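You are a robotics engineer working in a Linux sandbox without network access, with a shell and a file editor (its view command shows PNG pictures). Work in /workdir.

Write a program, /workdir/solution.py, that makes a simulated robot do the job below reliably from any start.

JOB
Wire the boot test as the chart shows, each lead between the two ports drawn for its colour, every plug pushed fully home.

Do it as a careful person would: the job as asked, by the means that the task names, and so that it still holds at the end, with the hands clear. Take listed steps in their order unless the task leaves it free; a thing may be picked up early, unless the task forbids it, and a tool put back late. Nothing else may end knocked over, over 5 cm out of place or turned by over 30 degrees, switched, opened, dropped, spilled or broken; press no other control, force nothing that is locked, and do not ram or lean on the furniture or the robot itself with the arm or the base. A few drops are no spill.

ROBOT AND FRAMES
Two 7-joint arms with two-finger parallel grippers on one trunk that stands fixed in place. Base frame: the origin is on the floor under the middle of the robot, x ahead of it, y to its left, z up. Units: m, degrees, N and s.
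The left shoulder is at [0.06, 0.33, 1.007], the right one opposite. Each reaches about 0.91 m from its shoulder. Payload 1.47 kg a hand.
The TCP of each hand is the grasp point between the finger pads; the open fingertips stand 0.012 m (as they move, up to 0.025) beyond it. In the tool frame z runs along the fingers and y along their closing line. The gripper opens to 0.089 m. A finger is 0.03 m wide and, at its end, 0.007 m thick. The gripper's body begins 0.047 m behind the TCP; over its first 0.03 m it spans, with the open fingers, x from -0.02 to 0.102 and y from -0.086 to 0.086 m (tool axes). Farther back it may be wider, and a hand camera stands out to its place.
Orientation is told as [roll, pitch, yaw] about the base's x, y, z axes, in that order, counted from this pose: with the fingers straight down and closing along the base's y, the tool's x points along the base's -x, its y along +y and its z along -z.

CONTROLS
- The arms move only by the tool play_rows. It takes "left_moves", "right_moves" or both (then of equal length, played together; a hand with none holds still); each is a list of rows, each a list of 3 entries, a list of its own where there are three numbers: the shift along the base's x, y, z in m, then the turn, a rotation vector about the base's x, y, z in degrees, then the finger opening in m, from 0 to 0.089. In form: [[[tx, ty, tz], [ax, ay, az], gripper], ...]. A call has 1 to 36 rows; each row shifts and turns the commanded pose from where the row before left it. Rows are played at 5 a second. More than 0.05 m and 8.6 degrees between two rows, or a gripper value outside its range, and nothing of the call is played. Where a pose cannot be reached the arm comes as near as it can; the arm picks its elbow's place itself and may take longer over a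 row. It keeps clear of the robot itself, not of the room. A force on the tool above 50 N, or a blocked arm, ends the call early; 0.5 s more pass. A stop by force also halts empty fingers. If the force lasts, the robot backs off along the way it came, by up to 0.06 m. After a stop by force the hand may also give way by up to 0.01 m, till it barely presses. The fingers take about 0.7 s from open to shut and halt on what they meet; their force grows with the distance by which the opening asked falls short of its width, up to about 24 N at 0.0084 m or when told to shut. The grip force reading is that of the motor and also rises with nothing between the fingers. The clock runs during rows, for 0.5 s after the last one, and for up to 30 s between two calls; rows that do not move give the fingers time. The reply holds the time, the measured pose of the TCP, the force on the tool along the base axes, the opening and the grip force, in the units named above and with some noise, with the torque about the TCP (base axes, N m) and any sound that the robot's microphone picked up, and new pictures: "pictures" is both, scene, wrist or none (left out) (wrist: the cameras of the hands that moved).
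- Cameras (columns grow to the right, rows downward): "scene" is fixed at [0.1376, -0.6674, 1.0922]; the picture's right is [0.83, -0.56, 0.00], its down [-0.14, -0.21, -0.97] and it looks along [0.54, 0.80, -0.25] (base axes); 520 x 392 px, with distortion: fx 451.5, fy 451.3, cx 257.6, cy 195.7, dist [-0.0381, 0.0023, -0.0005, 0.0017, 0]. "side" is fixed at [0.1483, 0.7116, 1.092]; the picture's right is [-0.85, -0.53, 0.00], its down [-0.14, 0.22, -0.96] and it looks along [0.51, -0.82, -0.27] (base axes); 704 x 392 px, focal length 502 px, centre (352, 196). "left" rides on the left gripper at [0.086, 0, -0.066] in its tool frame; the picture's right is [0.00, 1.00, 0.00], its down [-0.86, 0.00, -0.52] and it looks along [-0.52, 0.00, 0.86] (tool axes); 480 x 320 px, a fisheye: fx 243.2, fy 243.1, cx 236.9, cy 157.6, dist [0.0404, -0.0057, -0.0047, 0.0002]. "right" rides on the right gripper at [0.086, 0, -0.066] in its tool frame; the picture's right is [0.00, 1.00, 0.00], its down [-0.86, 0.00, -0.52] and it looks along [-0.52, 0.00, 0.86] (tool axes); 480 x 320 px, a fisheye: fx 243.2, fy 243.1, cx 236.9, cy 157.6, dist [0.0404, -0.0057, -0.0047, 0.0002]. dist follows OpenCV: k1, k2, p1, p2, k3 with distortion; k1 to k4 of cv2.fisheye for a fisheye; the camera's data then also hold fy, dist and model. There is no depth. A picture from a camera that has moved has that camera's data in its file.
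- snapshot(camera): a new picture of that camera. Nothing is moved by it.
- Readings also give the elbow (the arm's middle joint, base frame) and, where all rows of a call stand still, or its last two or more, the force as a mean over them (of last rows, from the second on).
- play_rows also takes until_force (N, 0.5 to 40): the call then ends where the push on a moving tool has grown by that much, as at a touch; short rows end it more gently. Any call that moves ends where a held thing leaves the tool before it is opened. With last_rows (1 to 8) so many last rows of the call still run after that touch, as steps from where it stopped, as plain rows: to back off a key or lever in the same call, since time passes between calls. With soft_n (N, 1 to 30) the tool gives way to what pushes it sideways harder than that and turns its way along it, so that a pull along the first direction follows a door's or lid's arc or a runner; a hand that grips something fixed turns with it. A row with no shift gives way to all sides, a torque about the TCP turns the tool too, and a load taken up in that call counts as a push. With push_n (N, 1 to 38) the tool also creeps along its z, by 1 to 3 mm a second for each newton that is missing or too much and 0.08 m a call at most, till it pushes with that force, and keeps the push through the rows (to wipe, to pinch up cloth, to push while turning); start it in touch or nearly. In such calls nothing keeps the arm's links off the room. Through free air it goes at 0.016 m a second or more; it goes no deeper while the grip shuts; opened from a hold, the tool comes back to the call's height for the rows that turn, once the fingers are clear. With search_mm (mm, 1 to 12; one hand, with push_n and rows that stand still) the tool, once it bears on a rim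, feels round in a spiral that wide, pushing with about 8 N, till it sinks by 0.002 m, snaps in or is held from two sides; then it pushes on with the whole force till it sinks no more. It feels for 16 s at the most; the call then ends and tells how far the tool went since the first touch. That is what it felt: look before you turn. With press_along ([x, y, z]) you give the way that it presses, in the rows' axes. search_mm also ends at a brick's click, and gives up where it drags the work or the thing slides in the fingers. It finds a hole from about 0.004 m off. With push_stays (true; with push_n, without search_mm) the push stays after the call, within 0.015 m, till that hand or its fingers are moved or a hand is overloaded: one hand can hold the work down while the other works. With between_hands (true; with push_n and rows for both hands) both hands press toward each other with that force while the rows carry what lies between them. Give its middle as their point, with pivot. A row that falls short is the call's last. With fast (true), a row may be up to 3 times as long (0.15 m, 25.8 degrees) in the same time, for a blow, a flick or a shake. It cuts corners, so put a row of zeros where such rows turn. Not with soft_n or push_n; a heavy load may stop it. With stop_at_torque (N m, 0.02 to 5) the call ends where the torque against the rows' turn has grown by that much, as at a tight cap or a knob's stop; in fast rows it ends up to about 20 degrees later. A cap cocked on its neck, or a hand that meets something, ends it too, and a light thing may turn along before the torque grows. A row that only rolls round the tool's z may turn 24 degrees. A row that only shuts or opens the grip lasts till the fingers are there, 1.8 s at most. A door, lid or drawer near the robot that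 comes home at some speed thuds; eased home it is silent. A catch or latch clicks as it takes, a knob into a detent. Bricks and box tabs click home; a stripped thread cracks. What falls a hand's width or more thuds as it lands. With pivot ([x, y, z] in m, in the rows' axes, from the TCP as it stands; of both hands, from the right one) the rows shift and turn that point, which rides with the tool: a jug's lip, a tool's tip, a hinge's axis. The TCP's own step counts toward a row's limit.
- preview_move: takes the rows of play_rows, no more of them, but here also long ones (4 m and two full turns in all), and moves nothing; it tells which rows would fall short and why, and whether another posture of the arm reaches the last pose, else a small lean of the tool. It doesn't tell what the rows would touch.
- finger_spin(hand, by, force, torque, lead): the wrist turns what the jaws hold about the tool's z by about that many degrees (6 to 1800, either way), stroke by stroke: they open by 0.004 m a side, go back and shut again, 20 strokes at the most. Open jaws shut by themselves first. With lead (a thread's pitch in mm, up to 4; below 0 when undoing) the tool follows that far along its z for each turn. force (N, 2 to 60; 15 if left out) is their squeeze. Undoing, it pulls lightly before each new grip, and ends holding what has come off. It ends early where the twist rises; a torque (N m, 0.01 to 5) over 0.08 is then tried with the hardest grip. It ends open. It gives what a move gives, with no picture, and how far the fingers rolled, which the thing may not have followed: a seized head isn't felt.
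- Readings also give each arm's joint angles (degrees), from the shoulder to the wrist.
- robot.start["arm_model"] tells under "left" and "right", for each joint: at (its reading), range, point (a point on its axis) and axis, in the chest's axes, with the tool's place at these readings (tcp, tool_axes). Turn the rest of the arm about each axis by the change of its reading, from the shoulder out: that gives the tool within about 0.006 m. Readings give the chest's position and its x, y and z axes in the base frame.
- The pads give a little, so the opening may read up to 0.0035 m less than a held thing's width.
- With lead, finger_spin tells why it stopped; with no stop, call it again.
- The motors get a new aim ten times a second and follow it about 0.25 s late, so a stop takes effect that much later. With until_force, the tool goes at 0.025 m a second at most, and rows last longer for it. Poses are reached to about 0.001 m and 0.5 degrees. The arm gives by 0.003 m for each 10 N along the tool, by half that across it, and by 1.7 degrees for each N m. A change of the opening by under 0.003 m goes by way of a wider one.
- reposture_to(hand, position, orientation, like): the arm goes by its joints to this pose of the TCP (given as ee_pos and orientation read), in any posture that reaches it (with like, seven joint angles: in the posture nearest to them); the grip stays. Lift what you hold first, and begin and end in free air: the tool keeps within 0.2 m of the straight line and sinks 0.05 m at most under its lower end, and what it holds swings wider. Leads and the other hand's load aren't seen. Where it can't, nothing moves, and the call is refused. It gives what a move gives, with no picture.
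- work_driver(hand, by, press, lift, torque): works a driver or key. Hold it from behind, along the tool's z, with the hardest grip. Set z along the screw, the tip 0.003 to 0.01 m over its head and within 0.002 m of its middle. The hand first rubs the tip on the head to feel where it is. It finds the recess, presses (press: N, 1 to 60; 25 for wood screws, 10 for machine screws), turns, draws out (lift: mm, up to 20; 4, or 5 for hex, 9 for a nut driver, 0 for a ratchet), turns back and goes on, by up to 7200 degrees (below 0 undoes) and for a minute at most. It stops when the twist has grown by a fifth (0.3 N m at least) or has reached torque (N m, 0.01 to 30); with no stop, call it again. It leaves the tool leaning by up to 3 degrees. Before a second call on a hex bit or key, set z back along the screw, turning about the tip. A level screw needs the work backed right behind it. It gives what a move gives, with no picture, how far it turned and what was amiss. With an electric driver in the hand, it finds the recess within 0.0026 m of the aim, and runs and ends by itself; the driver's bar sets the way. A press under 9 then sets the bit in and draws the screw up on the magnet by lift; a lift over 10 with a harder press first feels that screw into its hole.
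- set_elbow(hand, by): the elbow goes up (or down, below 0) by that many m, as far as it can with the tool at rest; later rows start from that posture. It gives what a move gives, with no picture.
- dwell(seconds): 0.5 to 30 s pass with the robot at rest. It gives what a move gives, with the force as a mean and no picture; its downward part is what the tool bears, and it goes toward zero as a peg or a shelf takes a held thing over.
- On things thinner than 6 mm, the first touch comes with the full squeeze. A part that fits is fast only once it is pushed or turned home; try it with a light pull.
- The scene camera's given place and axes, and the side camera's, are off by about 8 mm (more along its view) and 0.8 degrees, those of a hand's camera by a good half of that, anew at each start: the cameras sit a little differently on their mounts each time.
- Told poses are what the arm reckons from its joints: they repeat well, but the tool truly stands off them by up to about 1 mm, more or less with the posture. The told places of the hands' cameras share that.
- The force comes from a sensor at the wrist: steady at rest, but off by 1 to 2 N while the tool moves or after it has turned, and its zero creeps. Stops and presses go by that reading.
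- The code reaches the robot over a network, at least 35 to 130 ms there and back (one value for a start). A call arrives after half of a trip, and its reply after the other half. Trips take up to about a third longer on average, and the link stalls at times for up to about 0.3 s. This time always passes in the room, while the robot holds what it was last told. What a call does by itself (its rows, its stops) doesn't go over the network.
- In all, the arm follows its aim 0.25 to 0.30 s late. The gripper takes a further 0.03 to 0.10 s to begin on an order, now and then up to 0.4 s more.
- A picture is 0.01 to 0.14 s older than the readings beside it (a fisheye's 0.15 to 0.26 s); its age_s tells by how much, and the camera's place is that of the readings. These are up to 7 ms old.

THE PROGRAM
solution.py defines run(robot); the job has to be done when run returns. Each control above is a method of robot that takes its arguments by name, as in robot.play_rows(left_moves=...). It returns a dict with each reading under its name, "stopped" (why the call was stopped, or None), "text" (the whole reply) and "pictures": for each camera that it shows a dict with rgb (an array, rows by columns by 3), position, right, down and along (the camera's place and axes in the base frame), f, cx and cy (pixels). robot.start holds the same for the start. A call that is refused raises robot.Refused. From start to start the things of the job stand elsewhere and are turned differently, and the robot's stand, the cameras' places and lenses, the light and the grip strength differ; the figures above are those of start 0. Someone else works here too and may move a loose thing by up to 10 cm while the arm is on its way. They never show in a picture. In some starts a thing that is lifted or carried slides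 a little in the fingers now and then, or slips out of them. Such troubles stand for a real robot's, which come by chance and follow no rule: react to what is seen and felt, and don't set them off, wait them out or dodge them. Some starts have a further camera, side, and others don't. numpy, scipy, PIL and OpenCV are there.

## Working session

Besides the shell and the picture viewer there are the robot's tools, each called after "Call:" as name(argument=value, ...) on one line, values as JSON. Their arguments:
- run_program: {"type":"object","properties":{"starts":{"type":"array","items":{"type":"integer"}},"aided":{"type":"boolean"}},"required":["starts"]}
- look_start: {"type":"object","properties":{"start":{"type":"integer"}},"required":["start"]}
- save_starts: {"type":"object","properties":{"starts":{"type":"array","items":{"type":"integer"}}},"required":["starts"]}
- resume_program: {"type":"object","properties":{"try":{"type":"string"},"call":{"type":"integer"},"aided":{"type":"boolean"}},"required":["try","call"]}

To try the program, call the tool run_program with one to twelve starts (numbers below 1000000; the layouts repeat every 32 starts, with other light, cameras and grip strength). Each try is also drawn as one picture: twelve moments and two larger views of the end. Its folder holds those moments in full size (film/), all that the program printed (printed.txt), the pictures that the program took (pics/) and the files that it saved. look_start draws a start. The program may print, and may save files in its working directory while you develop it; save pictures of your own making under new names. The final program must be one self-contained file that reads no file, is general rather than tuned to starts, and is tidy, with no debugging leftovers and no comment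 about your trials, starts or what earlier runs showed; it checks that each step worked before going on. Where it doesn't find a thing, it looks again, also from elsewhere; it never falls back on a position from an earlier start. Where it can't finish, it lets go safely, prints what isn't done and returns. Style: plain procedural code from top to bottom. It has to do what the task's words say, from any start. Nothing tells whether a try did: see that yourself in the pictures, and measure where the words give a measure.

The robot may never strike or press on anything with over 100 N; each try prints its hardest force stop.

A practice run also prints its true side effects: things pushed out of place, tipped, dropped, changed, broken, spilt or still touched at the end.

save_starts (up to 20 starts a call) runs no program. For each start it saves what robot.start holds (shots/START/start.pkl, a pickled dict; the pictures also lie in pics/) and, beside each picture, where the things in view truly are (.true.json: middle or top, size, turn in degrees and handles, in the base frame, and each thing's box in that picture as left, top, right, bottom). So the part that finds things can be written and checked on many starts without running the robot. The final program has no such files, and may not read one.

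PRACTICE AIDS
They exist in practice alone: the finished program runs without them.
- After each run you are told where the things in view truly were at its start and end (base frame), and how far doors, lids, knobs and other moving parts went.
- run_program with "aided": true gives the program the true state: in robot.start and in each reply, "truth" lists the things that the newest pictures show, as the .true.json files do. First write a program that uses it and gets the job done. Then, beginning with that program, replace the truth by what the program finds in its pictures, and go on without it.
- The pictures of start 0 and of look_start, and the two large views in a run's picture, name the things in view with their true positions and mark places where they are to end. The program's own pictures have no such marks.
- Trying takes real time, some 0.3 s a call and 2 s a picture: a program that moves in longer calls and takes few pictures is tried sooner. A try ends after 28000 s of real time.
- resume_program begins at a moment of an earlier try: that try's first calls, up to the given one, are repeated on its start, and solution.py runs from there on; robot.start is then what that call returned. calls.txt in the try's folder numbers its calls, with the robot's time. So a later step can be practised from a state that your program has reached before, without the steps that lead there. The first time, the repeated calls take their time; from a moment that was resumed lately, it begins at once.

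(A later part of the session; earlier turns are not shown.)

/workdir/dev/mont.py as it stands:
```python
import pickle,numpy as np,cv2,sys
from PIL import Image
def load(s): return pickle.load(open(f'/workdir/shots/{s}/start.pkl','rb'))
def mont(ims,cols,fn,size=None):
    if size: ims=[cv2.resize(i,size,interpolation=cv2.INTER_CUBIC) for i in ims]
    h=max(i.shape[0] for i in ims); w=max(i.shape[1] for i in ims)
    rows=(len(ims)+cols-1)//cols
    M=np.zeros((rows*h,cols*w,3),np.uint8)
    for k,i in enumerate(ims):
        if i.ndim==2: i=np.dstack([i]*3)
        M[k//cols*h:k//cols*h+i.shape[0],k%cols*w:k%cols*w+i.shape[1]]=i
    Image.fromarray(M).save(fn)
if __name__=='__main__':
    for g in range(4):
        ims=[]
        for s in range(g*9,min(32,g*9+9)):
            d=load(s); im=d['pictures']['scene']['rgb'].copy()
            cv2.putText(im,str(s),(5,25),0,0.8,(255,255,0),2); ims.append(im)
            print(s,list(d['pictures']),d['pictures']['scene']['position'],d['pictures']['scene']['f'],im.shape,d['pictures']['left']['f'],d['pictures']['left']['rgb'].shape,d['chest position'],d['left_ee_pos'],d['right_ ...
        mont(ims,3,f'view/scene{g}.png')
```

View /workdir/view/a.png

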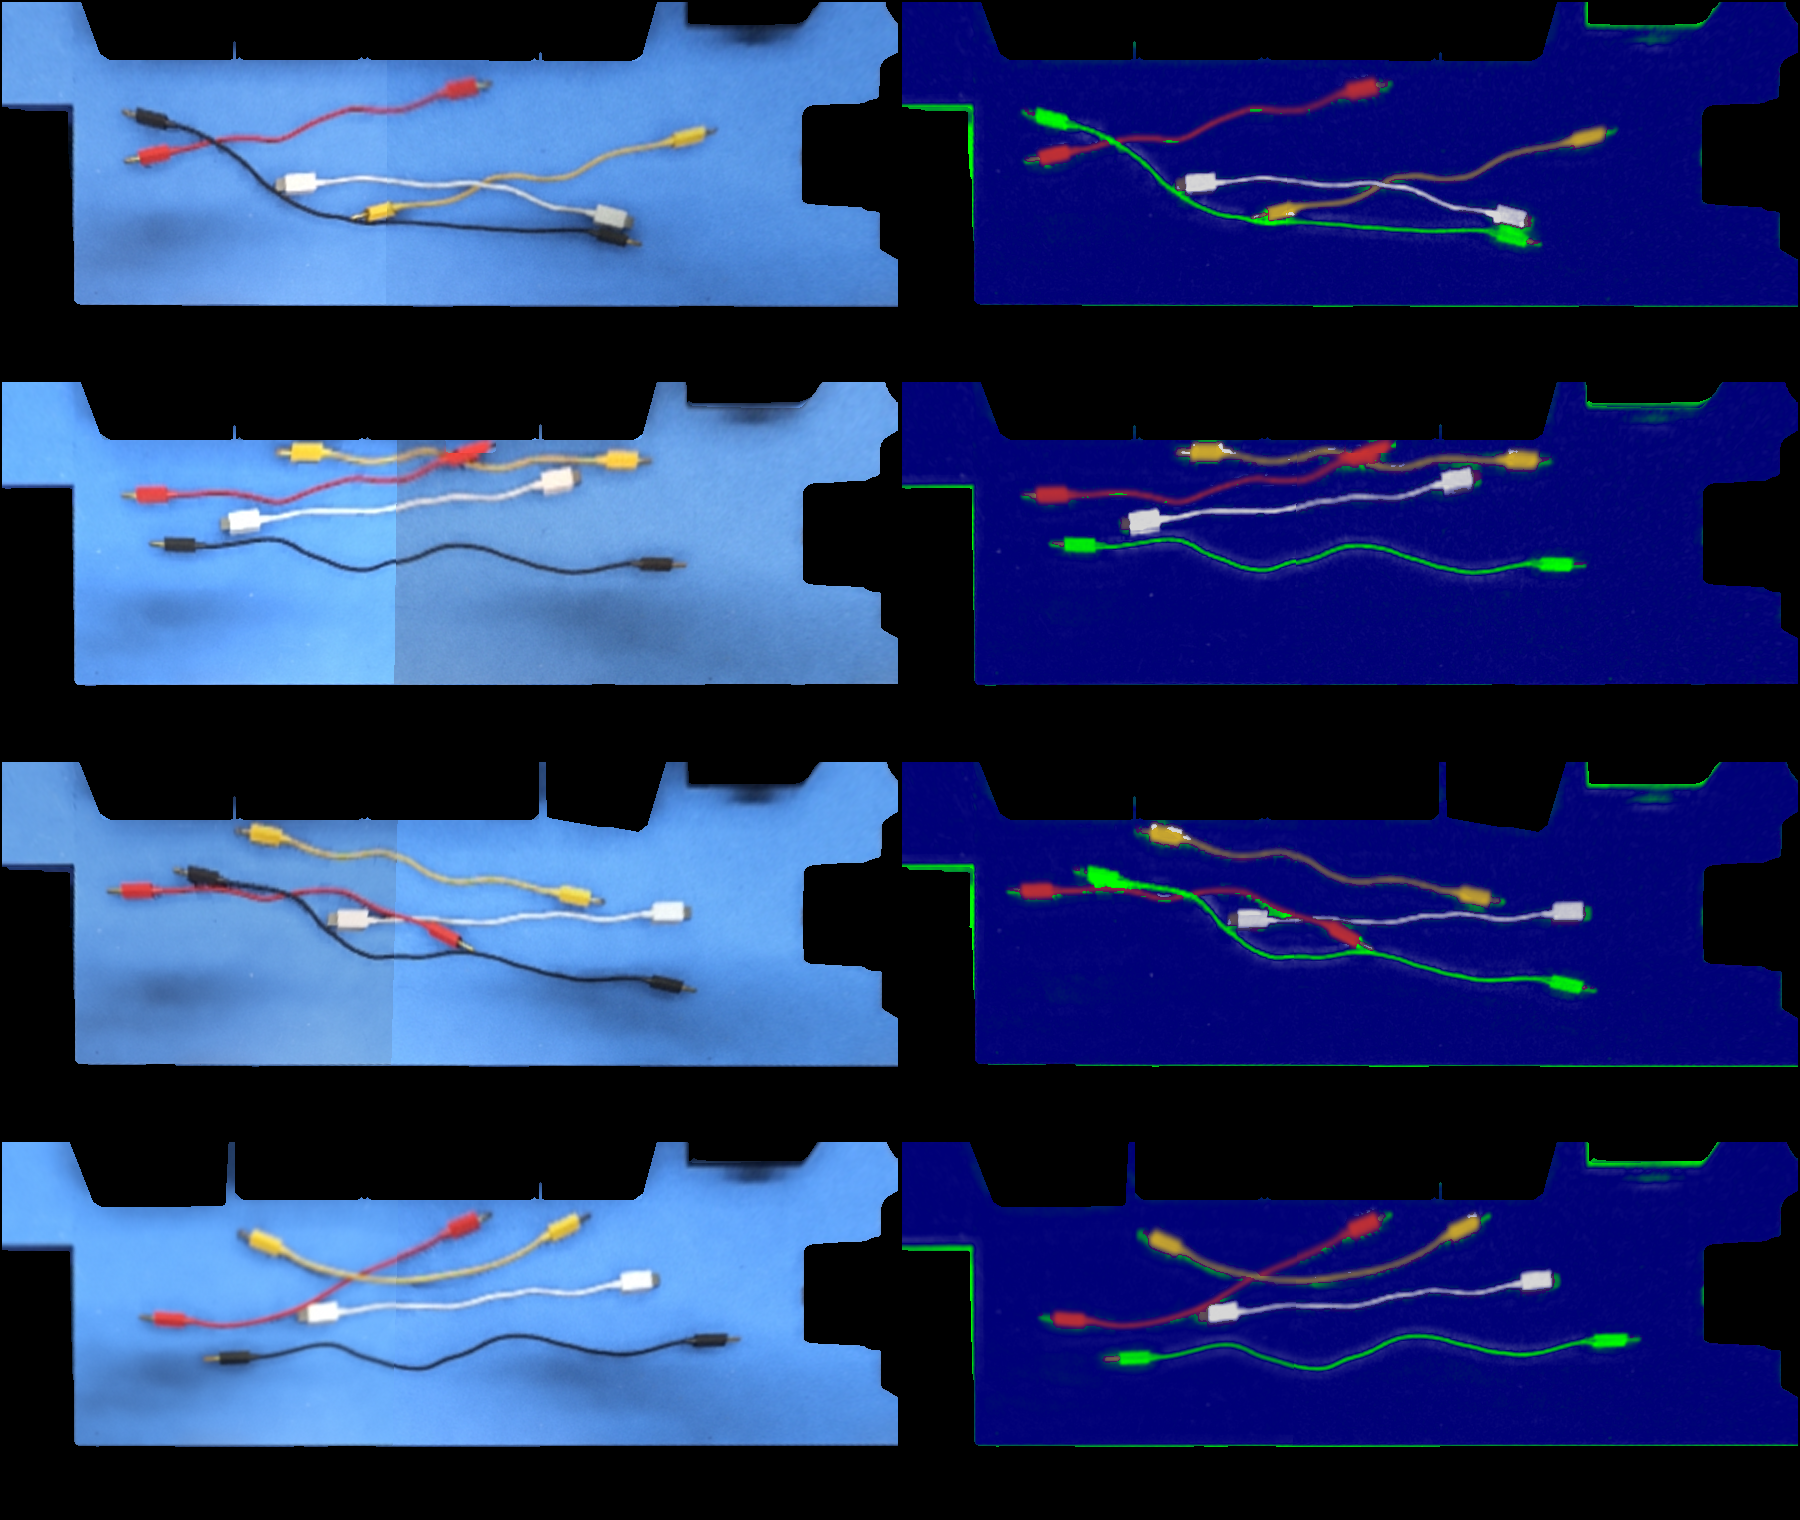

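```bash
cd /workdir && ls -la . parts dev && cat parts/a_head.py parts/b_geometry.py
```

```text
.:
total 44
drwxr-xr-x  9 agent agent 4096 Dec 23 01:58 .
drwxr-xr-x 22 root  root  4096 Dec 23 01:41 ..
drwxr-xr-x  2 agent agent 4096 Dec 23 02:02 dev
drwxr-xr-x  2 agent agent 4096 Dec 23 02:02 parts
drwxr-xr-x  2 agent agent 4096 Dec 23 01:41 pics
drwxr-xr-x 16 agent agent 4096 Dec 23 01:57 runs
drwxr-xr-x 34 agent agent 4096 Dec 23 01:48 shots
-rw-r--r--  1 agent agent 3387 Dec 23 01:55 solution.py
drwxr-xr-x  3 agent agent 4096 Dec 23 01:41 start0
drwxr-xr-x  2 agent agent 4096 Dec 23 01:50 view

dev:
total 48
drwxr-xr-x 2 agent agent 4096 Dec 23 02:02 .
drwxr-xr-x 9 agent agent 4096 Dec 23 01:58 ..
-rw-r--r-- 1 agent agent 5296 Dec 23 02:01 cal5.pkl
-rw-r--r-- 1 agent agent 2192 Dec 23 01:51 e1.py
-rw-r--r-- 1 agent agent 1718 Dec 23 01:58 e2.py
-rw-r--r-- 1 agent agent  904 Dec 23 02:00 e3.py
-rw-r--r-- 1 agent agent 1027 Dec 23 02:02 e4.py
-rw-r--r-- 1 agent agent 1440 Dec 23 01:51 geo.py
-rw-r--r-- 1 agent agent  810 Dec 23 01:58 lib.py
-rw-r--r-- 1 agent agent 1084 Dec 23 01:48 mont.py
-rw-r--r-- 1 agent agent 1812 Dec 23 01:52 xhead.py

parts:
total 36
drwxr-xr-x 2 agent agent 4096 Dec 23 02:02 .
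drwxr-xr-x 9 agent agent 4096 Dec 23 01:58 ..
-rw-r--r-- 1 agent agent 3771 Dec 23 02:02 a_head.py
-rw-r--r-- 1 agent agent 4101 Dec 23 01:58 b_geometry.py
-rw-r--r-- 1 agent agent 5454 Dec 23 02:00 c_panels.py
-rw-r--r-- 1 agent agent 5817 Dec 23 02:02 d_leads.py
"""Wires the boot test: four leads between eight ports, as the chart draws them.

Only the hand cameras are used. They are first calibrated against the front
panels and the fingers. Then each lead is found, taken by its plugs and pushed
home, and a last look checks all eight ports.
"""
import itertools

import cv2
import numpy as np
from scipy import ndimage
from scipy.optimize import least_squares
from scipy.spatial.transform import Rotation

MM = 0.001
UP = np.array([0.0, 0.0, 1.0])
HANDS = ("left", "right")
SIDE = {"left": 1, "right": -1}

# The chart: for each colour its left and its right port.
WIRING = {
    "red": ("supply +", "meter IN"),
    "yellow": ("meter OUT", "tester +"),
    "white": ("tester DATA", "logger DATA"),
    "black": ("supply -", "tester -"),
}

# Each port: its instrument, and how far right of the panel's middle it is (mm).
PORTS = {
    "supply -": ("supply", -28), "supply +": ("supply", 28),
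    "meter IN": ("meter", -28), "meter OUT": ("meter", 28),
    "tester +": ("tester", -54), "tester -": ("tester", 0),
    "tester DATA": ("tester", 54), "logger DATA": ("logger", 0),
}
PORT_HEIGHT = 42
CASE_DEPTH = 130

# The front panels, in mm to the right of the middle and above the bench.
# size: half width and height. boxes, marks: middle and half sizes. discs: port rings.
DARK, PALE, RED = (20, 28, 35), (185, 190, 210), (200, 40, 60)
PANELS = {
    "supply": dict(
        size=(61, 110), colour=(95, 105, 125), discs=[(-28, DARK), (28, RED)], slots=[],
        boxes=[(0, 88.5, 52.3, 16.3, DARK), (-28, 61.6, 5.3, 1.5, PALE), (28, 62.7, 6.3, 1.5, PALE),
               (28, 62.7, 1.5, 6.3, PALE), (0, 12, 52, 4.5, (130, 138, 158))],
        marks=[(-28, 42, 13, 13), (28, 42, 13, 13), (-28, 61.6, 9, 6), (28, 62.7, 9, 8),
               (-52.3, 88.5, 5, 18.5), (52.3, 88.5, 5, 18.5)]),
    "meter": dict(
        size=(58, 96), colour=(180, 92, 45), discs=[(-28, PALE), (28, PALE)], slots=[],
        boxes=[(0, 81.5, 49, 9.3, DARK), (-28, 62, 9.5, 7, (100, 60, 50)),
               (28, 62, 19, 6.5, (115, 68, 50)), (0, 12, 49, 4, (125, 72, 50))],
        marks=[(-28, 42, 13, 12), (28, 42, 13, 12), (-49, 81.5, 5, 11.5), (49, 81.5, 5, 11.5)]),
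    "tester": dict(
        size=(81, 75), colour=(35, 45, 65), discs=[(-54, RED), (0, DARK)], slots=[54],
        boxes=[(0, 61.6, 5.3, 1.5, PALE), (-54, 62.7, 6.3, 1.5, PALE), (-54, 62.7, 1.5, 6.3, PALE),
               (54, 61.5, 19, 5, (100, 108, 128)), (0, 12, 64, 6, (100, 108, 128))],
        marks=[(-54, 42, 13, 12), (0, 42, 6, 6), (54, 42, 13, 12), (-54, 62.7, 9, 8), (0, 61.6, 9, 6)]),
    "logger": dict(
        size=(45, 96), colour=(175, 175, 175), discs=[], slots=[0],
        boxes=[(0, 81.5, 36, 9.3, DARK), (0, 61.5, 19, 5, (105, 108, 112)), (0, 12, 36, 3.5, (115, 118, 128))],
        marks=[(0, 42, 13, 9), (-36, 81.5, 5, 11.5), (36, 81.5, 5, 11.5)]),
}

WIDE_OPEN = 0.089
FINGER_HALF_WIDTH = 0.015
FINGER_THICKNESS = 0.007
# Edges of a finger that its camera sees: both ends and the outward side, in mm from the middle of the pad's tip.
FINGER_EDGES = [((-15, 0.35, -24), (-15, 0.35, -4), (0, -1, 0)), ((-11, 0.6, 0), (11, 0.6, 0), (0, -1, 0)),
                ((15, 3.5, -0.9), (15, 5.5, -0.9), (0, 0, 1)), ((15, 7.6, -9), (15, 7.6, -3), (0, 1, 0))]

# Plugs: the body's length, width and thickness, and the length of the metal end.
BANANA = dict(length=0.030, width=0.014, thickness=0.012, pin=0.016)
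DATA = dict(length=0.030, width=0.017, thickness=0.009, pin=0.009)
PLUGS = {"red": BANANA, "yellow": BANANA, "white": DATA, "black": BANANA}
SPANS = {"red": 0.335, "yellow": 0.335, "white": 0.335, "black": 0.50}
COLOURS = {"red": (200, 50, 50), "yellow": (205, 170, 45), "white": (215, 215, 215), "black": (45, 45, 48)}
BENCH_COLOUR = (75, 138, 230)


# ---------------------------------------------------------------- geometry

def turn(roll=0.0, pitch=0.0, yaw=0.0):
    return Rotation.from_euler("xyz", [roll, pitch, yaw], degrees=True).as_matrix()


def tool_axes(roll=0.0, pitch=0.0, yaw=0.0):
    return turn(roll, pitch, yaw) @ np.diag([-1.0, 1.0, -1.0])


def heading(yaw):
    return np.array([np.cos(np.radians(yaw)), np.sin(np.radians(yaw)), 0.0])


def wrap(angle):
    return (angle + 180.0) % 360.0 - 180.0


def fingertip_reach(opening):
    """How far the fingertips stand beyond the TCP; they swing on links 55 mm long."""
    return np.sqrt(0.055 ** 2 - (opening / 2 - 0.009) ** 2) - 0.030


def make_view(reply, hand, mount):
    """A hand camera's picture. mount is the camera's shift and turn off its told place."""
    view = dict(reply["pictures"][hand])
    view.update(hand=hand, mount=mount, rgb=np.asarray(view["rgb"], np.float32),
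                tcp=np.array(reply[hand + "_ee_pos"]), tool=tool_axes(*reply[hand + "_orientation"]),
                opening=reply[hand + "_gripper_width"])
    return view


def camera_pose(view):
    axes = np.array([view["right"], view["down"], view["along"]]).T
    mount = view["mount"]
    return view["position"] + axes @ mount[:3], axes @ Rotation.from_rotvec(mount[3:]).as_matrix()


def fisheye_stretch(view, angle):
    return 1 + sum(k * angle ** (2 * i + 2) for i, k in enumerate(view["dist"]))


def project(view, points):
    place, axes = camera_pose(view)
    local = (np.asarray(points) - place) @ axes
    radius = np.hypot(local[..., 0], local[..., 1]) + 1e-12
    angle = np.minimum(np.arctan2(radius, local[..., 2]), 1.5)
    scale = angle * fisheye_stretch(view, angle) / radius
    return np.stack([view["cx"] + view["f"] * scale * local[..., 0],
                     view["cy"] + view["fy"] * scale * local[..., 1]], -1)


def grid(origin, down, right, shape):
    rows, columns = np.indices(shape)
    return origin + rows[..., None] * np.asarray(down) + columns[..., None] * np.asarray(right)


def sample(image, pixels, how=cv2.INTER_CUBIC):
    pixels = pixels.astype(np.float32)
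    return cv2.remap(image, pixels[..., 0], pixels[..., 1], how)


def box_corners(xs, ys, zs):
    return np.array(list(itertools.product(xs, ys, zs)), float)


def from_tool(view, points):
    return view["tcp"] + np.asarray(points) @ view["tool"].T


def paint_hull(mask, pixels, value):
    cv2.fillConvexPoly(mask, cv2.convexHull(np.round(pixels * 16).astype(np.int32)), value, shift=4)


def clear_sight(view):
    """1 where the picture shows the room, 0 on the camera's own gripper and the lens's rim."""
    rows, columns = np.indices(view["rgb"].shape[:2])
    mask = (np.hypot(columns - view["cx"], rows - view["cy"]) < 1.06 * view["f"]).astype(np.uint8)
    half, tip = view["opening"] / 2, fingertip_reach(view["opening"])
    parts = [box_corners((0.0, 0.022), (y, y + 0.018), (-0.06, -0.047)) for y in (0.0, 0.018, 0.036)]
    parts += [box_corners((-0.016, 0.016), (half, half + 0.007), (tip - 0.04, tip)),
              box_corners((-0.010, 0.010), (half, half + 0.014), (tip - 0.04, tip - 0.011)),
              box_corners((-0.015, 0.015), (half + 0.003, half + 0.019), (tip - 0.075, tip - 0.037)),
              box_corners((-0.008, 0.008), (half + 0.015, half + 0.05), (tip - 0.075, tip - 0.05))]
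    for part, side in itertools.product(parts, (1, -1)):
        paint_hull(mask, project(view, from_tool(view, part * [1, side, 1])), 0)
    return cv2.erode(mask, np.ones((5, 5), np.uint8), borderValue=0).astype(np.float32)


def peak(scores):
    """The highest score and its (row, column), to a fraction of a cell."""
    cell = np.array(np.unravel_index(np.argmax(scores), scores.shape))
    best, place = scores[tuple(cell)], cell.astype(float)
    for axis, step in enumerate(np.eye(scores.ndim, dtype=int)):
        if 0 < cell[axis] < scores.shape[axis] - 1:
            before, after = scores[tuple(cell - step)], scores[tuple(cell + step)]
            place[axis] += 0.5 * (after - before) / max(2 * best - before - after, 1e-9)
    return best, place
```

```bash
cd /workdir && cat parts/c_panels.py parts/d_leads.py
```

```text
# ---------------------------------------------------------------- instruments
# An instrument's place is [x, y, z, yaw]: the middle of its panel's foot, and the way into its ports.

def panel_point(place, right, height, depth=0.0):
    return place[:3] + MM * (right * heading(place[3] - 90) + height * UP + depth * heading(place[3]))


def draw_panel(name, area, step):
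    """A drawing of a part (middle and half sizes) of a panel, at step mm a pixel."""
    panel = PANELS[name]
    right, height = np.meshgrid(area[0] + step * np.arange(-int(area[2] / step), int(area[2] / step) + 1),
                                area[1] - step * np.arange(-int(area[3] / step), int(area[3] / step) + 1))
    boxes = list(panel["boxes"])
    for at in panel["slots"]:
        boxes += [(at, PORT_HEIGHT, 10, 9.7, PALE), (at, PORT_HEIGHT, 6.8, 2.9, DARK)]
    shapes = [(np.maximum(abs(right - u) - a, abs(height - v) - b), colour) for u, v, a, b, colour in boxes]
    for at, colour in panel["discs"]:
        radius = np.hypot(right - at, height - PORT_HEIGHT)
        shapes += [(radius - 10, colour), (radius - 3.3, (115, 122, 135)), (radius - 2.4, DARK)]
    image = np.zeros(right.shape + (3,)) + panel["colour"]
    for distance, colour in shapes:
        image += np.clip(0.5 - distance / max(step, 1.0), 0, 1)[..., None] * (colour - image)
    return image.astype(np.float32)


def match_panel(view, name, place, area, step, reach):
    """Scores for a part of a panel shifted by up to reach (down, right; mm) from where it is expected."""
    drawing = draw_panel(name, area, step)
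    shape = np.array(drawing.shape[:2]) + 2 * (np.array(reach) / step).astype(int)
    corner = panel_point(place, area[0] - step * (shape[1] // 2), area[1] + step * (shape[0] // 2))
    points = grid(corner, -step * MM * UP, step * MM * heading(place[3] - 90), shape)
    return cv2.matchTemplate(sample(view["rgb"], project(view, points)), drawing, cv2.TM_CCOEFF_NORMED)


def search_panel(views, name, guess, depths, yaws, reach):
    """The best score and place of a whole panel near a guess, as all the views agree on it."""
    half, height = PANELS[name]["size"]
    area, step = (0, height / 2, half - 2, height / 2 - 3), 2.0
    found = []
    for depth, yaw in itertools.product(depths, yaws):
        place = np.append(panel_point(guess, 0, 0, depth), guess[3] + yaw)
        scores = np.mean([match_panel(view, name, place, area, step, reach) for view in views], 0)
        score, cell = peak(scores)
        down, right = step * (cell - np.array(scores.shape) // 2)
        found.append((score, np.append(panel_point(place, right, -down), place[3])))
    return max(found, key=lambda item: item[0])


def sight_marks(view, places, reach):
    """The panels' marks that a view shows well: (instrument, mark, pixel)."""
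    clear, camera = clear_sight(view), camera_pose(view)[0]
    sightings, step = [], 0.4
    for name, place in places.items():
        for mark in PANELS[name]["marks"]:
            outline = [[panel_point(place, mark[0] + a * mark[2], mark[1] + b * mark[3])
                        for a in (-1, 0, 1)] for b in (-1, 0, 1)]
            line = outline[1][1] - camera
            if (line @ heading(place[3]) < 0.45 * np.linalg.norm(line)
                    or sample(clear, project(view, outline), cv2.INTER_NEAREST).min() < 1):
                continue
            scores = match_panel(view, name, place, mark, step, (reach, reach))
            score, cell = peak(scores)
            down, right = step * (cell - np.array(scores.shape) // 2)
            if score > 0.7 and max(abs(down), abs(right)) < reach - 2 * step:
                sightings.append((name, mark, project(view, panel_point(place, mark[0] + right, mark[1] - down))))
    return sightings


def mark_errors(view, sightings, places):
    points = [panel_point(places[name], *mark[:2]) for name, mark, _ in sightings]
    pixels = [pixel for _, _, pixel in sightings]
    return (project(view, np.reshape(points, (-1, 3))) - np.reshape(pixels, (-1, 2))).ravel()


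def sight_finger_edges(view):
    """Points on the outline of the open fingers: (point in the tool frame, normal, pixel)."""
    half, tip = view["opening"] / 2, fingertip_reach(view["opening"])
    brightness = view["rgb"].mean(2)
    offsets = np.arange(-6, 6.1, 0.25)
    sightings = []
    for side, (first, last, outward) in itertools.product((1, -1), FINGER_EDGES):
        mirror = np.array([1, side, 1])
        for spot in np.linspace(first, last, 4):
            point = (spot * MM + [0, half, tip]) * mirror
            nearby = point + 1e-5 * mirror * [[0, 0, 0], np.subtract(last, first), outward]
            pixel, ahead, outside = project(view, from_tool(view, nearby))
            normal = (ahead - pixel)[::-1] * [1, -1] / np.linalg.norm(ahead - pixel)
            normal *= np.sign(normal @ (outside - pixel))
            profile = sample(brightness, (pixel + offsets[:, None] * normal)[None])[0]
            _, (cell,) = peak(ndimage.gaussian_filter1d(profile, 3, order=1))
            if profile[-6:].min() > 1.8 * profile[:6].max() + 10 and 8 < cell < len(offsets) - 9:
                sightings.append((point, normal, pixel + (offsets[0] + 0.25 * cell) * normal))
    return sightings


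def edge_errors(view, sightings):
    points, normals, pixels = (np.array(column) for column in zip(*sightings))
    return np.sum((project(view, from_tool(view, points)) - pixels) * normals, 1)


# ---------------------------------------------------------------- leads
# A plan is the bench seen from above, 1 mm a cell: rows run along x, columns along y.

def to_cells(plan, points):
    return (np.asarray(points)[..., :2] - plan["origin"][:2]) / MM


def read_plan(plan, layer, points):
    cells = to_cells(plan, points)
    return ndimage.map_coordinates(layer, [cells[..., 0], cells[..., 1]], np.float32, order=1)


def plug_area(plug, along, across):
    """Points beside a plug, given in mm from its body's middle."""
    ahead, aside = np.meshgrid(along, across, indexing="ij")
    return plug["at"] + MM * (ahead[..., None] * heading(plug["yaw"]) + aside[..., None] * heading(plug["yaw"] + 90))


def case_corners(name, place, margin=0.0):
    half, height = PANELS[name]["size"]
    corners = box_corners((-half - margin, half + margin), (0, height + margin), (-margin, CASE_DEPTH))
    return np.array([panel_point(place, *corner) for corner in corners])


def disc(diameter):
    return cv2.getStructuringElement(cv2.MORPH_ELLIPSE, (diameter, diameter))


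def split_colours(image, seen):
    """Where the bench is, and how much of each cell each lead's colour covers."""
    red, green, blue = cv2.split(cv2.GaussianBlur(image, (0, 0), 1.0))
    bluish = seen & (blue > 1.5 * red + 15) & (green > 1.25 * red + 5) & (green > 0.42 * blue)
    bare = cv2.erode(bluish.astype(np.uint8), disc(7)).astype(np.float32)
    total, weight = 1e-6 * np.float32(BENCH_COLOUR), 1e-6
    for size, share in ((21, 1.0), (81, 0.02)):
        total = total + share * cv2.blur(image * bare[..., None], (size, size))
        weight = weight + share * cv2.blur(bare, (size, size))[..., None]
    ground = total / weight
    light = ground[..., :2].sum(2, keepdims=True) / sum(BENCH_COLOUR[:2])
    shares, misfits = [], []
    for colour in COLOURS.values():
        contrast = np.minimum(light * np.float32(colour), 255) - ground
        share = np.maximum(np.sum((image - ground) * contrast, 2) / np.sum(contrast ** 2, 2), 0)
        shares.append(np.minimum(share, 1))
        misfits.append(np.sum((image - ground - share[..., None] * contrast) ** 2, 2))
    bench = cv2.morphologyEx(np.pad(cv2.dilate(bare, disc(7)), 25), cv2.MORPH_CLOSE, np.ones((45, 45)))
    bench = (cv2.erode(bench, disc(5))[25:-25, 25:-25] > 0) & seen
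    best = np.argmin(misfits, 0)
    return bench, {name: shares[i] * (best == i) * bench for i, name in enumerate(COLOURS)}


def make_plan(views, solids, origin, shape):
    """Joins views into one plan; each cell comes from the nearest camera that sees the bench there."""
    plan = dict(origin=origin, bench=np.zeros(shape, bool), image=np.zeros(shape + (3,), np.float32),
                cover={name: np.zeros(shape, np.float32) for name in COLOURS})
    points = grid(origin, [MM, 0, 0], [0, MM, 0], shape)
    nearest = np.full(shape, np.inf)
    for view in views:
        camera, pixels = camera_pose(view)[0], project(view, points)
        seen = sample(clear_sight(view), pixels, cv2.INTER_NEAREST)
        for corners in solids:
            drop = np.maximum(camera[2] - corners[:, 2:], 0.01)
            paint_hull(seen, to_cells(plan, camera + (corners - camera) * (camera[2] - origin[2]) / drop)[:, ::-1], 0)
        image = sample(view["rgb"], pixels)
        bench, cover = split_colours(image, seen > 0)
        distance = np.linalg.norm(points - camera, axis=2)
        use = bench & (distance < nearest)
        nearest[use], plan["bench"][use], plan["image"][use] = distance[use], True, image[use]
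        for name in COLOURS:
            plan["cover"][name][use] = cover[name][use]
    return plan


def fit_plug(plan, colour, at):
    """Fits a plug's body to the patch of its colour near a point; the cable tells which end is the rear."""
    cover, shape = plan["cover"][colour], PLUGS[colour]
    points = plug_area(dict(at=at, yaw=0), np.arange(-30, 31), np.arange(-30, 31))
    patch = np.clip(read_plan(plan, cover, points) * 2 - 0.5, 0, 1)

    def body(x):
        offsets = (points - at) / MM - [x[0], x[1], 0]
        ends = shape["length"] / MM / 2 + 2 - abs(offsets @ heading(x[2]))
        sides = shape["width"] / MM / 2 + 0.5 - abs(offsets @ heading(x[2] + 90))
        return np.clip(0.5 + ends / 4, 0, 1) * np.clip(0.5 + sides / 3, 0, 1)

    guesses = [np.append(shift * heading(yaw)[:2], yaw) for yaw in range(0, 180, 15) for shift in (-8, 0, 8)]
    guess = max(guesses, key=lambda x: np.sum(body(x) * patch))
    x = least_squares(lambda x: (body(x) - patch).ravel(), guess, x_scale=[1, 1, 4]).x
    ways = [dict(colour=colour, at=at + [x[0] * MM, x[1] * MM, 0], yaw=wrap(x[2] + flip),
                 score=np.sum(body(x) * patch) / np.sum(body(x))) for flip in (0, 180)]

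    def tail(plug):
        near = read_plan(plan, cover, plug_area(plug, np.arange(-30, -20), np.arange(-4, 5)))
        far = read_plan(plan, cover, plug_area(plug, np.arange(-46, -35), np.arange(-14, 15)))
        return near.max(1).mean() * (0.5 + far.max(1).mean())

    return max(ways, key=tail)


def find_plugs(plan, colour):
    """The plugs of a colour that lie on the bench, the clearest first."""
    thick = cv2.filter2D(np.clip(plan["cover"][colour] * 2 - 0.5, 0, 1), -1, disc(15) / disc(15).sum())
    thick = cv2.GaussianBlur(thick, (0, 0), 2)
    plugs = []
    for _ in range(6):
        row, column = np.unravel_index(np.argmax(thick), thick.shape)
        if thick[row, column] < 0.45:
            break
        plug = fit_plug(plan, colour, plan["origin"] + [row * MM, column * MM, 0])
        cv2.circle(thick, (int(column), int(row)), 18, 0, -1)
        if plug["score"] > 0.55 and all(np.linalg.norm(plug["at"] - other["at"]) > 0.014 for other in plugs):
            plugs.append(plug)
    return sorted(plugs, key=lambda plug: -plug["score"])
```

```bash
cd /workdir && cat dev/lib.py dev/xhead.py dev/e2.py dev/e4.py; cat solution.py; nproc; free -g
```

```text
import glob,sys,pickle,time
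sys.path.insert(0,'/workdir/dev')
from mont import mont
exec(''.join(open(f).read() for f in sorted(glob.glob('/workdir/parts/*.py'))))
np.set_printoptions(precision=4,suppress=True,linewidth=170)
S5=[1,3,4,7,9,12,13,18,19,23,28,30]
def log(run): return pickle.load(open(glob.glob(f'/workdir/runs/{run}')[0]+'/log.pkl','rb'))
NAMES={'power supply':'supply','current meter':'meter','board tester':'tester','boot logger':'logger'}
def true_places(L):
    P={}
    for r in L:
        for t in r.get('truth',[]):
            if t['name'] in NAMES and NAMES[t['name']] not in P:
                yaw=t['yaw']+90; c=np.array(t['centre'])-0.065*heading(yaw)
                P[NAMES[t['name']]]=np.array([c[0],c[1],.74,yaw])
    return P
def u8(a): return np.clip(a,0,255).astype(np.uint8)
import pickle
import numpy as np
from scipy.spatial.transform import Rotation as Rot
DOWN = np.diag([-1.0, 1.0, -1.0])
def tool(roll=0, pitch=0, yaw=0):
    return Rot.from_euler('xyz', [roll, pitch, yaw], degrees=True).as_matrix() @ DOWN
def run(robot):
    st = {'r': robot.start}
    log = []
    cmd = {h: (np.array(robot.start[h + '_ee_pos']), tool(*robot.start[h + '_orientation'])) for h in ('left', 'right')}
    def pose(h):
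        r = st['r']
        return np.array(r[h + '_ee_pos']), tool(*r[h + '_orientation'])
    def rep(h, r):
        st['r'] = r
        extra = {k: v for k, v in r.items() if not k.startswith(('left', 'right', 'chest')) and k not in ('text', 'truth', 'pictures') and v is not None}
        print(len(log), h[0], np.round(cmd[h][0], 4), r[h + '_ee_pos'], r[h + '_orientation'], 'F', r.get(h + '_mean force', r[h + '_wrist_force']), 'g', r[h + '_gripper_width'], r[h + '_finger_force'], 'j7', r[h + '_joint angles'][6], extra)
        log.append(r)
        return r
    def go(h, p, R, g, step=0.04, still=2, **kw):
        p0, R0 = cmd[h]
        d = np.array(p) - p0
        rv = Rot.from_matrix(R @ R0.T).as_rotvec(degrees=True)
        n = int(max(1, np.ceil(np.linalg.norm(d) / step), np.ceil(np.linalg.norm(rv) / 8)))
        rows = [[list(d / n), list(rv / n), g]] * n + [[[0, 0, 0], [0, 0, 0], g]] * still
        r = robot.play_rows(**{h + '_moves': rows}, **kw)
        cmd[h] = (np.array(p, float), R)
        rep(h, r)
        if r['stopped']: cmd[h] = pose(h)
        return r
    def truth(name):
        for t in st['r'].get('truth', []):
            if name in t['name']: print('    ', t['name'], t['centre'], t.get('yaw'), t.get('tilt'))
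    try:
        body(robot, go, rep, pose, cmd, truth, log)
    finally:
        pickle.dump(log, open('log.pkl', 'wb'))
from lib import *
out={}; resid={}
for s in S5:
    L=log(f'005_start{s}'); T=true_places(L); P={k:v.copy() for k,v in T.items()}
    M={h:np.zeros(6) for h in HANDS}
    V=[make_view(r,h,M[h]) for r in L[1:8 if s==9 else 12] for h in HANDS]
    t=time.time()
    sc,pl=search_panel(V[:2],'meter',np.array([.65,0,.74,0]),range(-200,201,10),[0],(100,500))
    print(s,'coarse',round(sc,2),(pl-T['meter'])*1000,round(time.time()-t,1))
    for reach in (14,4):
        S=[sight_marks(v,P,reach) for v in V]
        def res(x):
            M['left'][:]=x[:6];M['right'][:]=x[6:12]
            for i,n in enumerate(PANELS): P[n][:]=[x[13+3*i],x[14+3*i],x[12],x[15+3*i]*1000]
            return np.concatenate([mark_errors(v,q,P) for v,q in zip(V,S)])
        x=np.r_[M['left'],M['right'],.74,np.ravel([[P[n][0],P[n][1],P[n][3]/1000] for n in PANELS])]
        r=least_squares(res,x,x_scale=1e-3,loss='soft_l1',f_scale=.3); res(r.x)
    print('  n',[len(q) for q in S],'med',np.median(abs(r.fun)).round(3),M['left']*1000,M['right']*1000)
    print('  ',np.round([(P[n]-T[n])*[1000,1000,1000,1] for n in PANELS],1).tolist())
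    for v,q in zip(V,S):
        for n,m,px in q:
            p0=project(v,panel_point(P[n],*m[:2])); J=np.array([project(v,panel_point(P[n],m[0]+1,m[1]))-p0,project(v,panel_point(P[n],m[0],m[1]+1))-p0]).T
            if np.linalg.det(J)**2>.5: resid.setdefault((n,m),[]).append(np.linalg.solve(J,px-p0))
    out[s]=(M,P)
for k,v in sorted(resid.items()): print(k,len(v),np.median(v,0).round(2),np.std(v,0).round(2))
pickle.dump(out,open('dev/cal5.pkl','wb'))
L=log('005_start1')
mont([L[7]['pictures'][h]['rgb'][::-1,::-1][20:140,a:a+110] for h in HANDS for a in (80,305)],4,'view/a.png',(440,480))
from lib import *
C=pickle.load(open('dev/cal5.pkl','rb'))
ims=[]
for s in S5:
    L=log(f'005_start{s}'); M,P=C[s]
    m=P['meter']; t=time.time()
    plan=make_plan([make_view(L[2],h,M[h]) for h in HANDS],[case_corners(n,p,3) for n,p in P.items()],m[:3]+[-.33,-.6,.005],(380,900))
    im=np.zeros((380,900,3))+plan['bench'][...,None]*np.array([0,0,120])
    out=[]
    for c in COLOURS:
        im+=plan['cover'][c][...,None]*(np.array(COLOURS[c] if c!='black' else (0,255,0))-[0,0,120])
        T=[x for x in L[0]['truth'] if x['name']==c+' plug']
        for p in find_plugs(plan,c):
            x=min(T,key=lambda x:np.linalg.norm(x['centre']-p['at'])); yaw=x['yaw']+90
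            d=(p['at']-(x['centre']-heading(yaw)*PLUGS[c]['pin']/2))*1000
            out.append(f"{c[0]} {p['score']:.2f} {d@heading(yaw):.0f} {d@heading(yaw+90):.0f} {wrap(p['yaw']-yaw):.0f}")
    print(s,round(time.time()-t,1),' | '.join(out))
    if s in (7,12,13,19): ims+=[u8(plan['image'])[::-1,::-1],u8(im)[::-1,::-1]]
mont(ims,2,'view/a.png')
import pickle
import numpy as np
from scipy.spatial.transform import Rotation as Rot
DOWN = np.diag([-1.0, 1.0, -1.0])
def tool(roll=0, pitch=0, yaw=0):
    return Rot.from_euler('xyz', [roll, pitch, yaw], degrees=True).as_matrix() @ DOWN
def run(robot):
    st = {'r': robot.start}
    log = []
    cmd = {h: (np.array(robot.start[h + '_ee_pos']), tool(*robot.start[h + '_orientation'])) for h in ('left', 'right')}
    def pose(h):
        r = st['r']
        return np.array(r[h + '_ee_pos']), tool(*r[h + '_orientation'])
    def rep(h, r):
        st['r'] = r
        extra = {k: v for k, v in r.items() if not k.startswith(('left', 'right', 'chest')) and k not in ('text', 'truth', 'pictures') and v is not None}
        print(len(log), h[0], np.round(cmd[h][0], 4), r[h + '_ee_pos'], r[h + '_orientation'], 'F', r.get(h + '_mean force', r[h + '_wrist_force']), 'g', r[h + '_gripper_width'], r[h + '_finger_force'], 'j7', r[h + '_joint angles'][6], extra)
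        log.append(r)
        return r
    def go(h, p, R, g, step=0.04, still=2, **kw):
        p0, R0 = cmd[h]
        d = np.array(p) - p0
        rv = Rot.from_matrix(R @ R0.T).as_rotvec(degrees=True)
        n = int(max(1, np.ceil(np.linalg.norm(d) / step), np.ceil(np.linalg.norm(rv) / 8)))
        rows = [[list(d / n), list(rv / n), g]] * n + [[[0, 0, 0], [0, 0, 0], g]] * still
        r = robot.play_rows(**{h + '_moves': rows}, **kw)
        cmd[h] = (np.array(p, float), R)
        rep(h, r)
        if r['stopped']: cmd[h] = pose(h)
        return r
    def truth(name):
        for t in st['r'].get('truth', []):
            if name in t['name']: print('    ', t['name'], t['centre'], t.get('yaw'), t.get('tilt'))
    try:
        body(robot, go, rep, pose, cmd, truth, log)
    finally:
        pickle.dump(log, open('log.pkl', 'wb'))
def body(robot, go, rep, pose, cmd, truth, log):
    log.append(robot.start)
    def both(pl, Rl, pr, Rr, g=0.089):
        tg = {'left': (np.array(pl), Rl), 'right': (np.array(pr), Rr)}
        d = {h: (tg[h][0] - cmd[h][0], Rot.from_matrix(tg[h][1] @ cmd[h][1].T).as_rotvec(degrees=True)) for h in tg}
        n = int(max(max(1, np.ceil(np.linalg.norm(a) / 0.04), np.ceil(np.linalg.norm(b) / 8)) for a, b in d.values()))
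        r = robot.play_rows(**{h + '_moves': [[list(d[h][0] / n), list(d[h][1] / n), g]] * n + [[[0, 0, 0], [0, 0, 0], g]] * 3 for h in tg}, pictures='wrist')
        cmd.update(tg)
        rep('left', r); log.pop(); rep('right', r)
        return r
    r = both([0.42, 0.17, 0.99], tool(0, -10, 0), [0.42, -0.17, 0.99], tool(0, -10, 0))
    T = {t['name']: t['centre'] for t in robot.start['truth'] + r['truth']}
    if 'current meter' in T: f, y = T['current meter'][0] - 0.065, T['current meter'][1]
    else: f, y = T['address label'][0] - 0.03, T['address label'][1] + 0.447
    def sym(dx, dy, z, roll, pitch, yaw, g=0.089):
        return both([f - dx, y - 0.09 + dy, 0.74 + z], tool(roll, pitch, yaw), [f - dx, y - 0.09 - dy, 0.74 + z], tool(-roll, pitch, -yaw), g)
    sym(0.21, 0.17, 0.25, 0, -10, 0)
    sym(0.13, 0.17, 0.25, 0, 5, 0)
    sym(0.10, 0.15, 0.10, 0, -30, 0)
    sym(0.07, 0.10, 0.13, 0, -20, 0)
    sym(0.07, 0.22, 0.10, 0, -5, 0)
    sym(0.17, 0.20, 0.08, 0, 15, 0)
    sym(0.11, 0.15, 0.12, 0, -10, 45)
    sym(0.13, 0.20, 0.10, 25, 0, 90)
    sym(0.13, 0.20, 0.10, 0, -5, 90, 0.03)
    sym(0.05, 0.12, 0.07, 0, -5, 0, 0.03)
2
               total        used        free      shared  buff/cache   available
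Mem:               3           0           3           0           0           3
Swap:              0           0           0
```

```bash
cd /workdir && cat dev/mont.py && cat > dev/v1.py <<'E'
from lib import *
ims=[]
for s in (0,3,7,12,13,18,23,28,30):
    st=pickle.load(open(f'/workdir/shots/{s}/start.pkl','rb'))
    ims.append(st['pictures']['scene']['rgb'])
mont(ims,3,'view/a.png')
E
python dev/v1.py; ls runs/*|head -50; cat runs/004_start0/calls.txt | head -30
```

```text
import pickle,numpy as np,cv2,sys
from PIL import Image
def load(s): return pickle.load(open(f'/workdir/shots/{s}/start.pkl','rb'))
def mont(ims,cols,fn,size=None):
    if size: ims=[cv2.resize(i,size,interpolation=cv2.INTER_CUBIC) for i in ims]
    h=max(i.shape[0] for i in ims); w=max(i.shape[1] for i in ims)
    rows=(len(ims)+cols-1)//cols
    M=np.zeros((rows*h,cols*w,3),np.uint8)
    for k,i in enumerate(ims):
        if i.ndim==2: i=np.dstack([i]*3)
        M[k//cols*h:k//cols*h+i.shape[0],k%cols*w:k%cols*w+i.shape[1]]=i
    Image.fromarray(M).save(fn)
if __name__=='__main__':
    for g in range(4):
        ims=[]
        for s in range(g*9,min(32,g*9+9)):
            d=load(s); im=d['pictures']['scene']['rgb'].copy()
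            cv2.putText(im,str(s),(5,25),0,0.8,(255,255,0),2); ims.append(im)
            print(s,list(d['pictures']),d['pictures']['scene']['position'],d['pictures']['scene']['f'],im.shape,d['pictures']['left']['f'],d['pictures']['left']['rgb'].shape,d['chest position'],d['left_ee_pos'],d['right_ee_pos'])
        mont(ims,3,f'view/scene{g}.png')
runs/003_start0:
calls.txt
film
film.png
log.pkl
pics
printed.txt
solution.py

runs/004_start0:
calls.txt
film
film.png
log.pkl
pics
printed.txt
solution.py

runs/005_start1:
calls.txt
film
film.png
log.pkl
pics
printed.txt
solution.py

runs/005_start12:
calls.txt
film
film.png
log.pkl
pics
printed.txt
solution.py

runs/005_start13:
calls.txt
film
film.png
log.pkl
pics
printed.txt
solution.py

runs/005_start18:
calls.txt
film
film.png
log.pkl
1 4.2 s play_rows
2 4.3 s snapshot
3 7.7 s play_rows
4 7.8 s snapshot
5 10.4 s play_rows
6 12.4 s play_rows
7 13.8 s play_rows
8 15.9 s play_rows
9 19.3 s play_rows
10 20.9 s play_rows
11 24.3 s play_rows
12 25.6 s play_rows
13 26.8 s play_rows
14 28.0 s play_rows
15 29.2 s play_rows
16 30.4 s play_rows
17 31.6 s play_rows
18 32.9 s play_rows
19 34.1 s play_rows
20 35.3 s play_rows
21 36.5 s play_rows
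22 37.7 s play_rows
23 39.0 s play_rows
24 40.2 s play_rows
25 41.4 s play_rows
26 42.6 s play_rows
27 43.8 s play_rows
28 43.9 s snapshot
29 45.1 s play_rows
30 46.9 s play_rows
```

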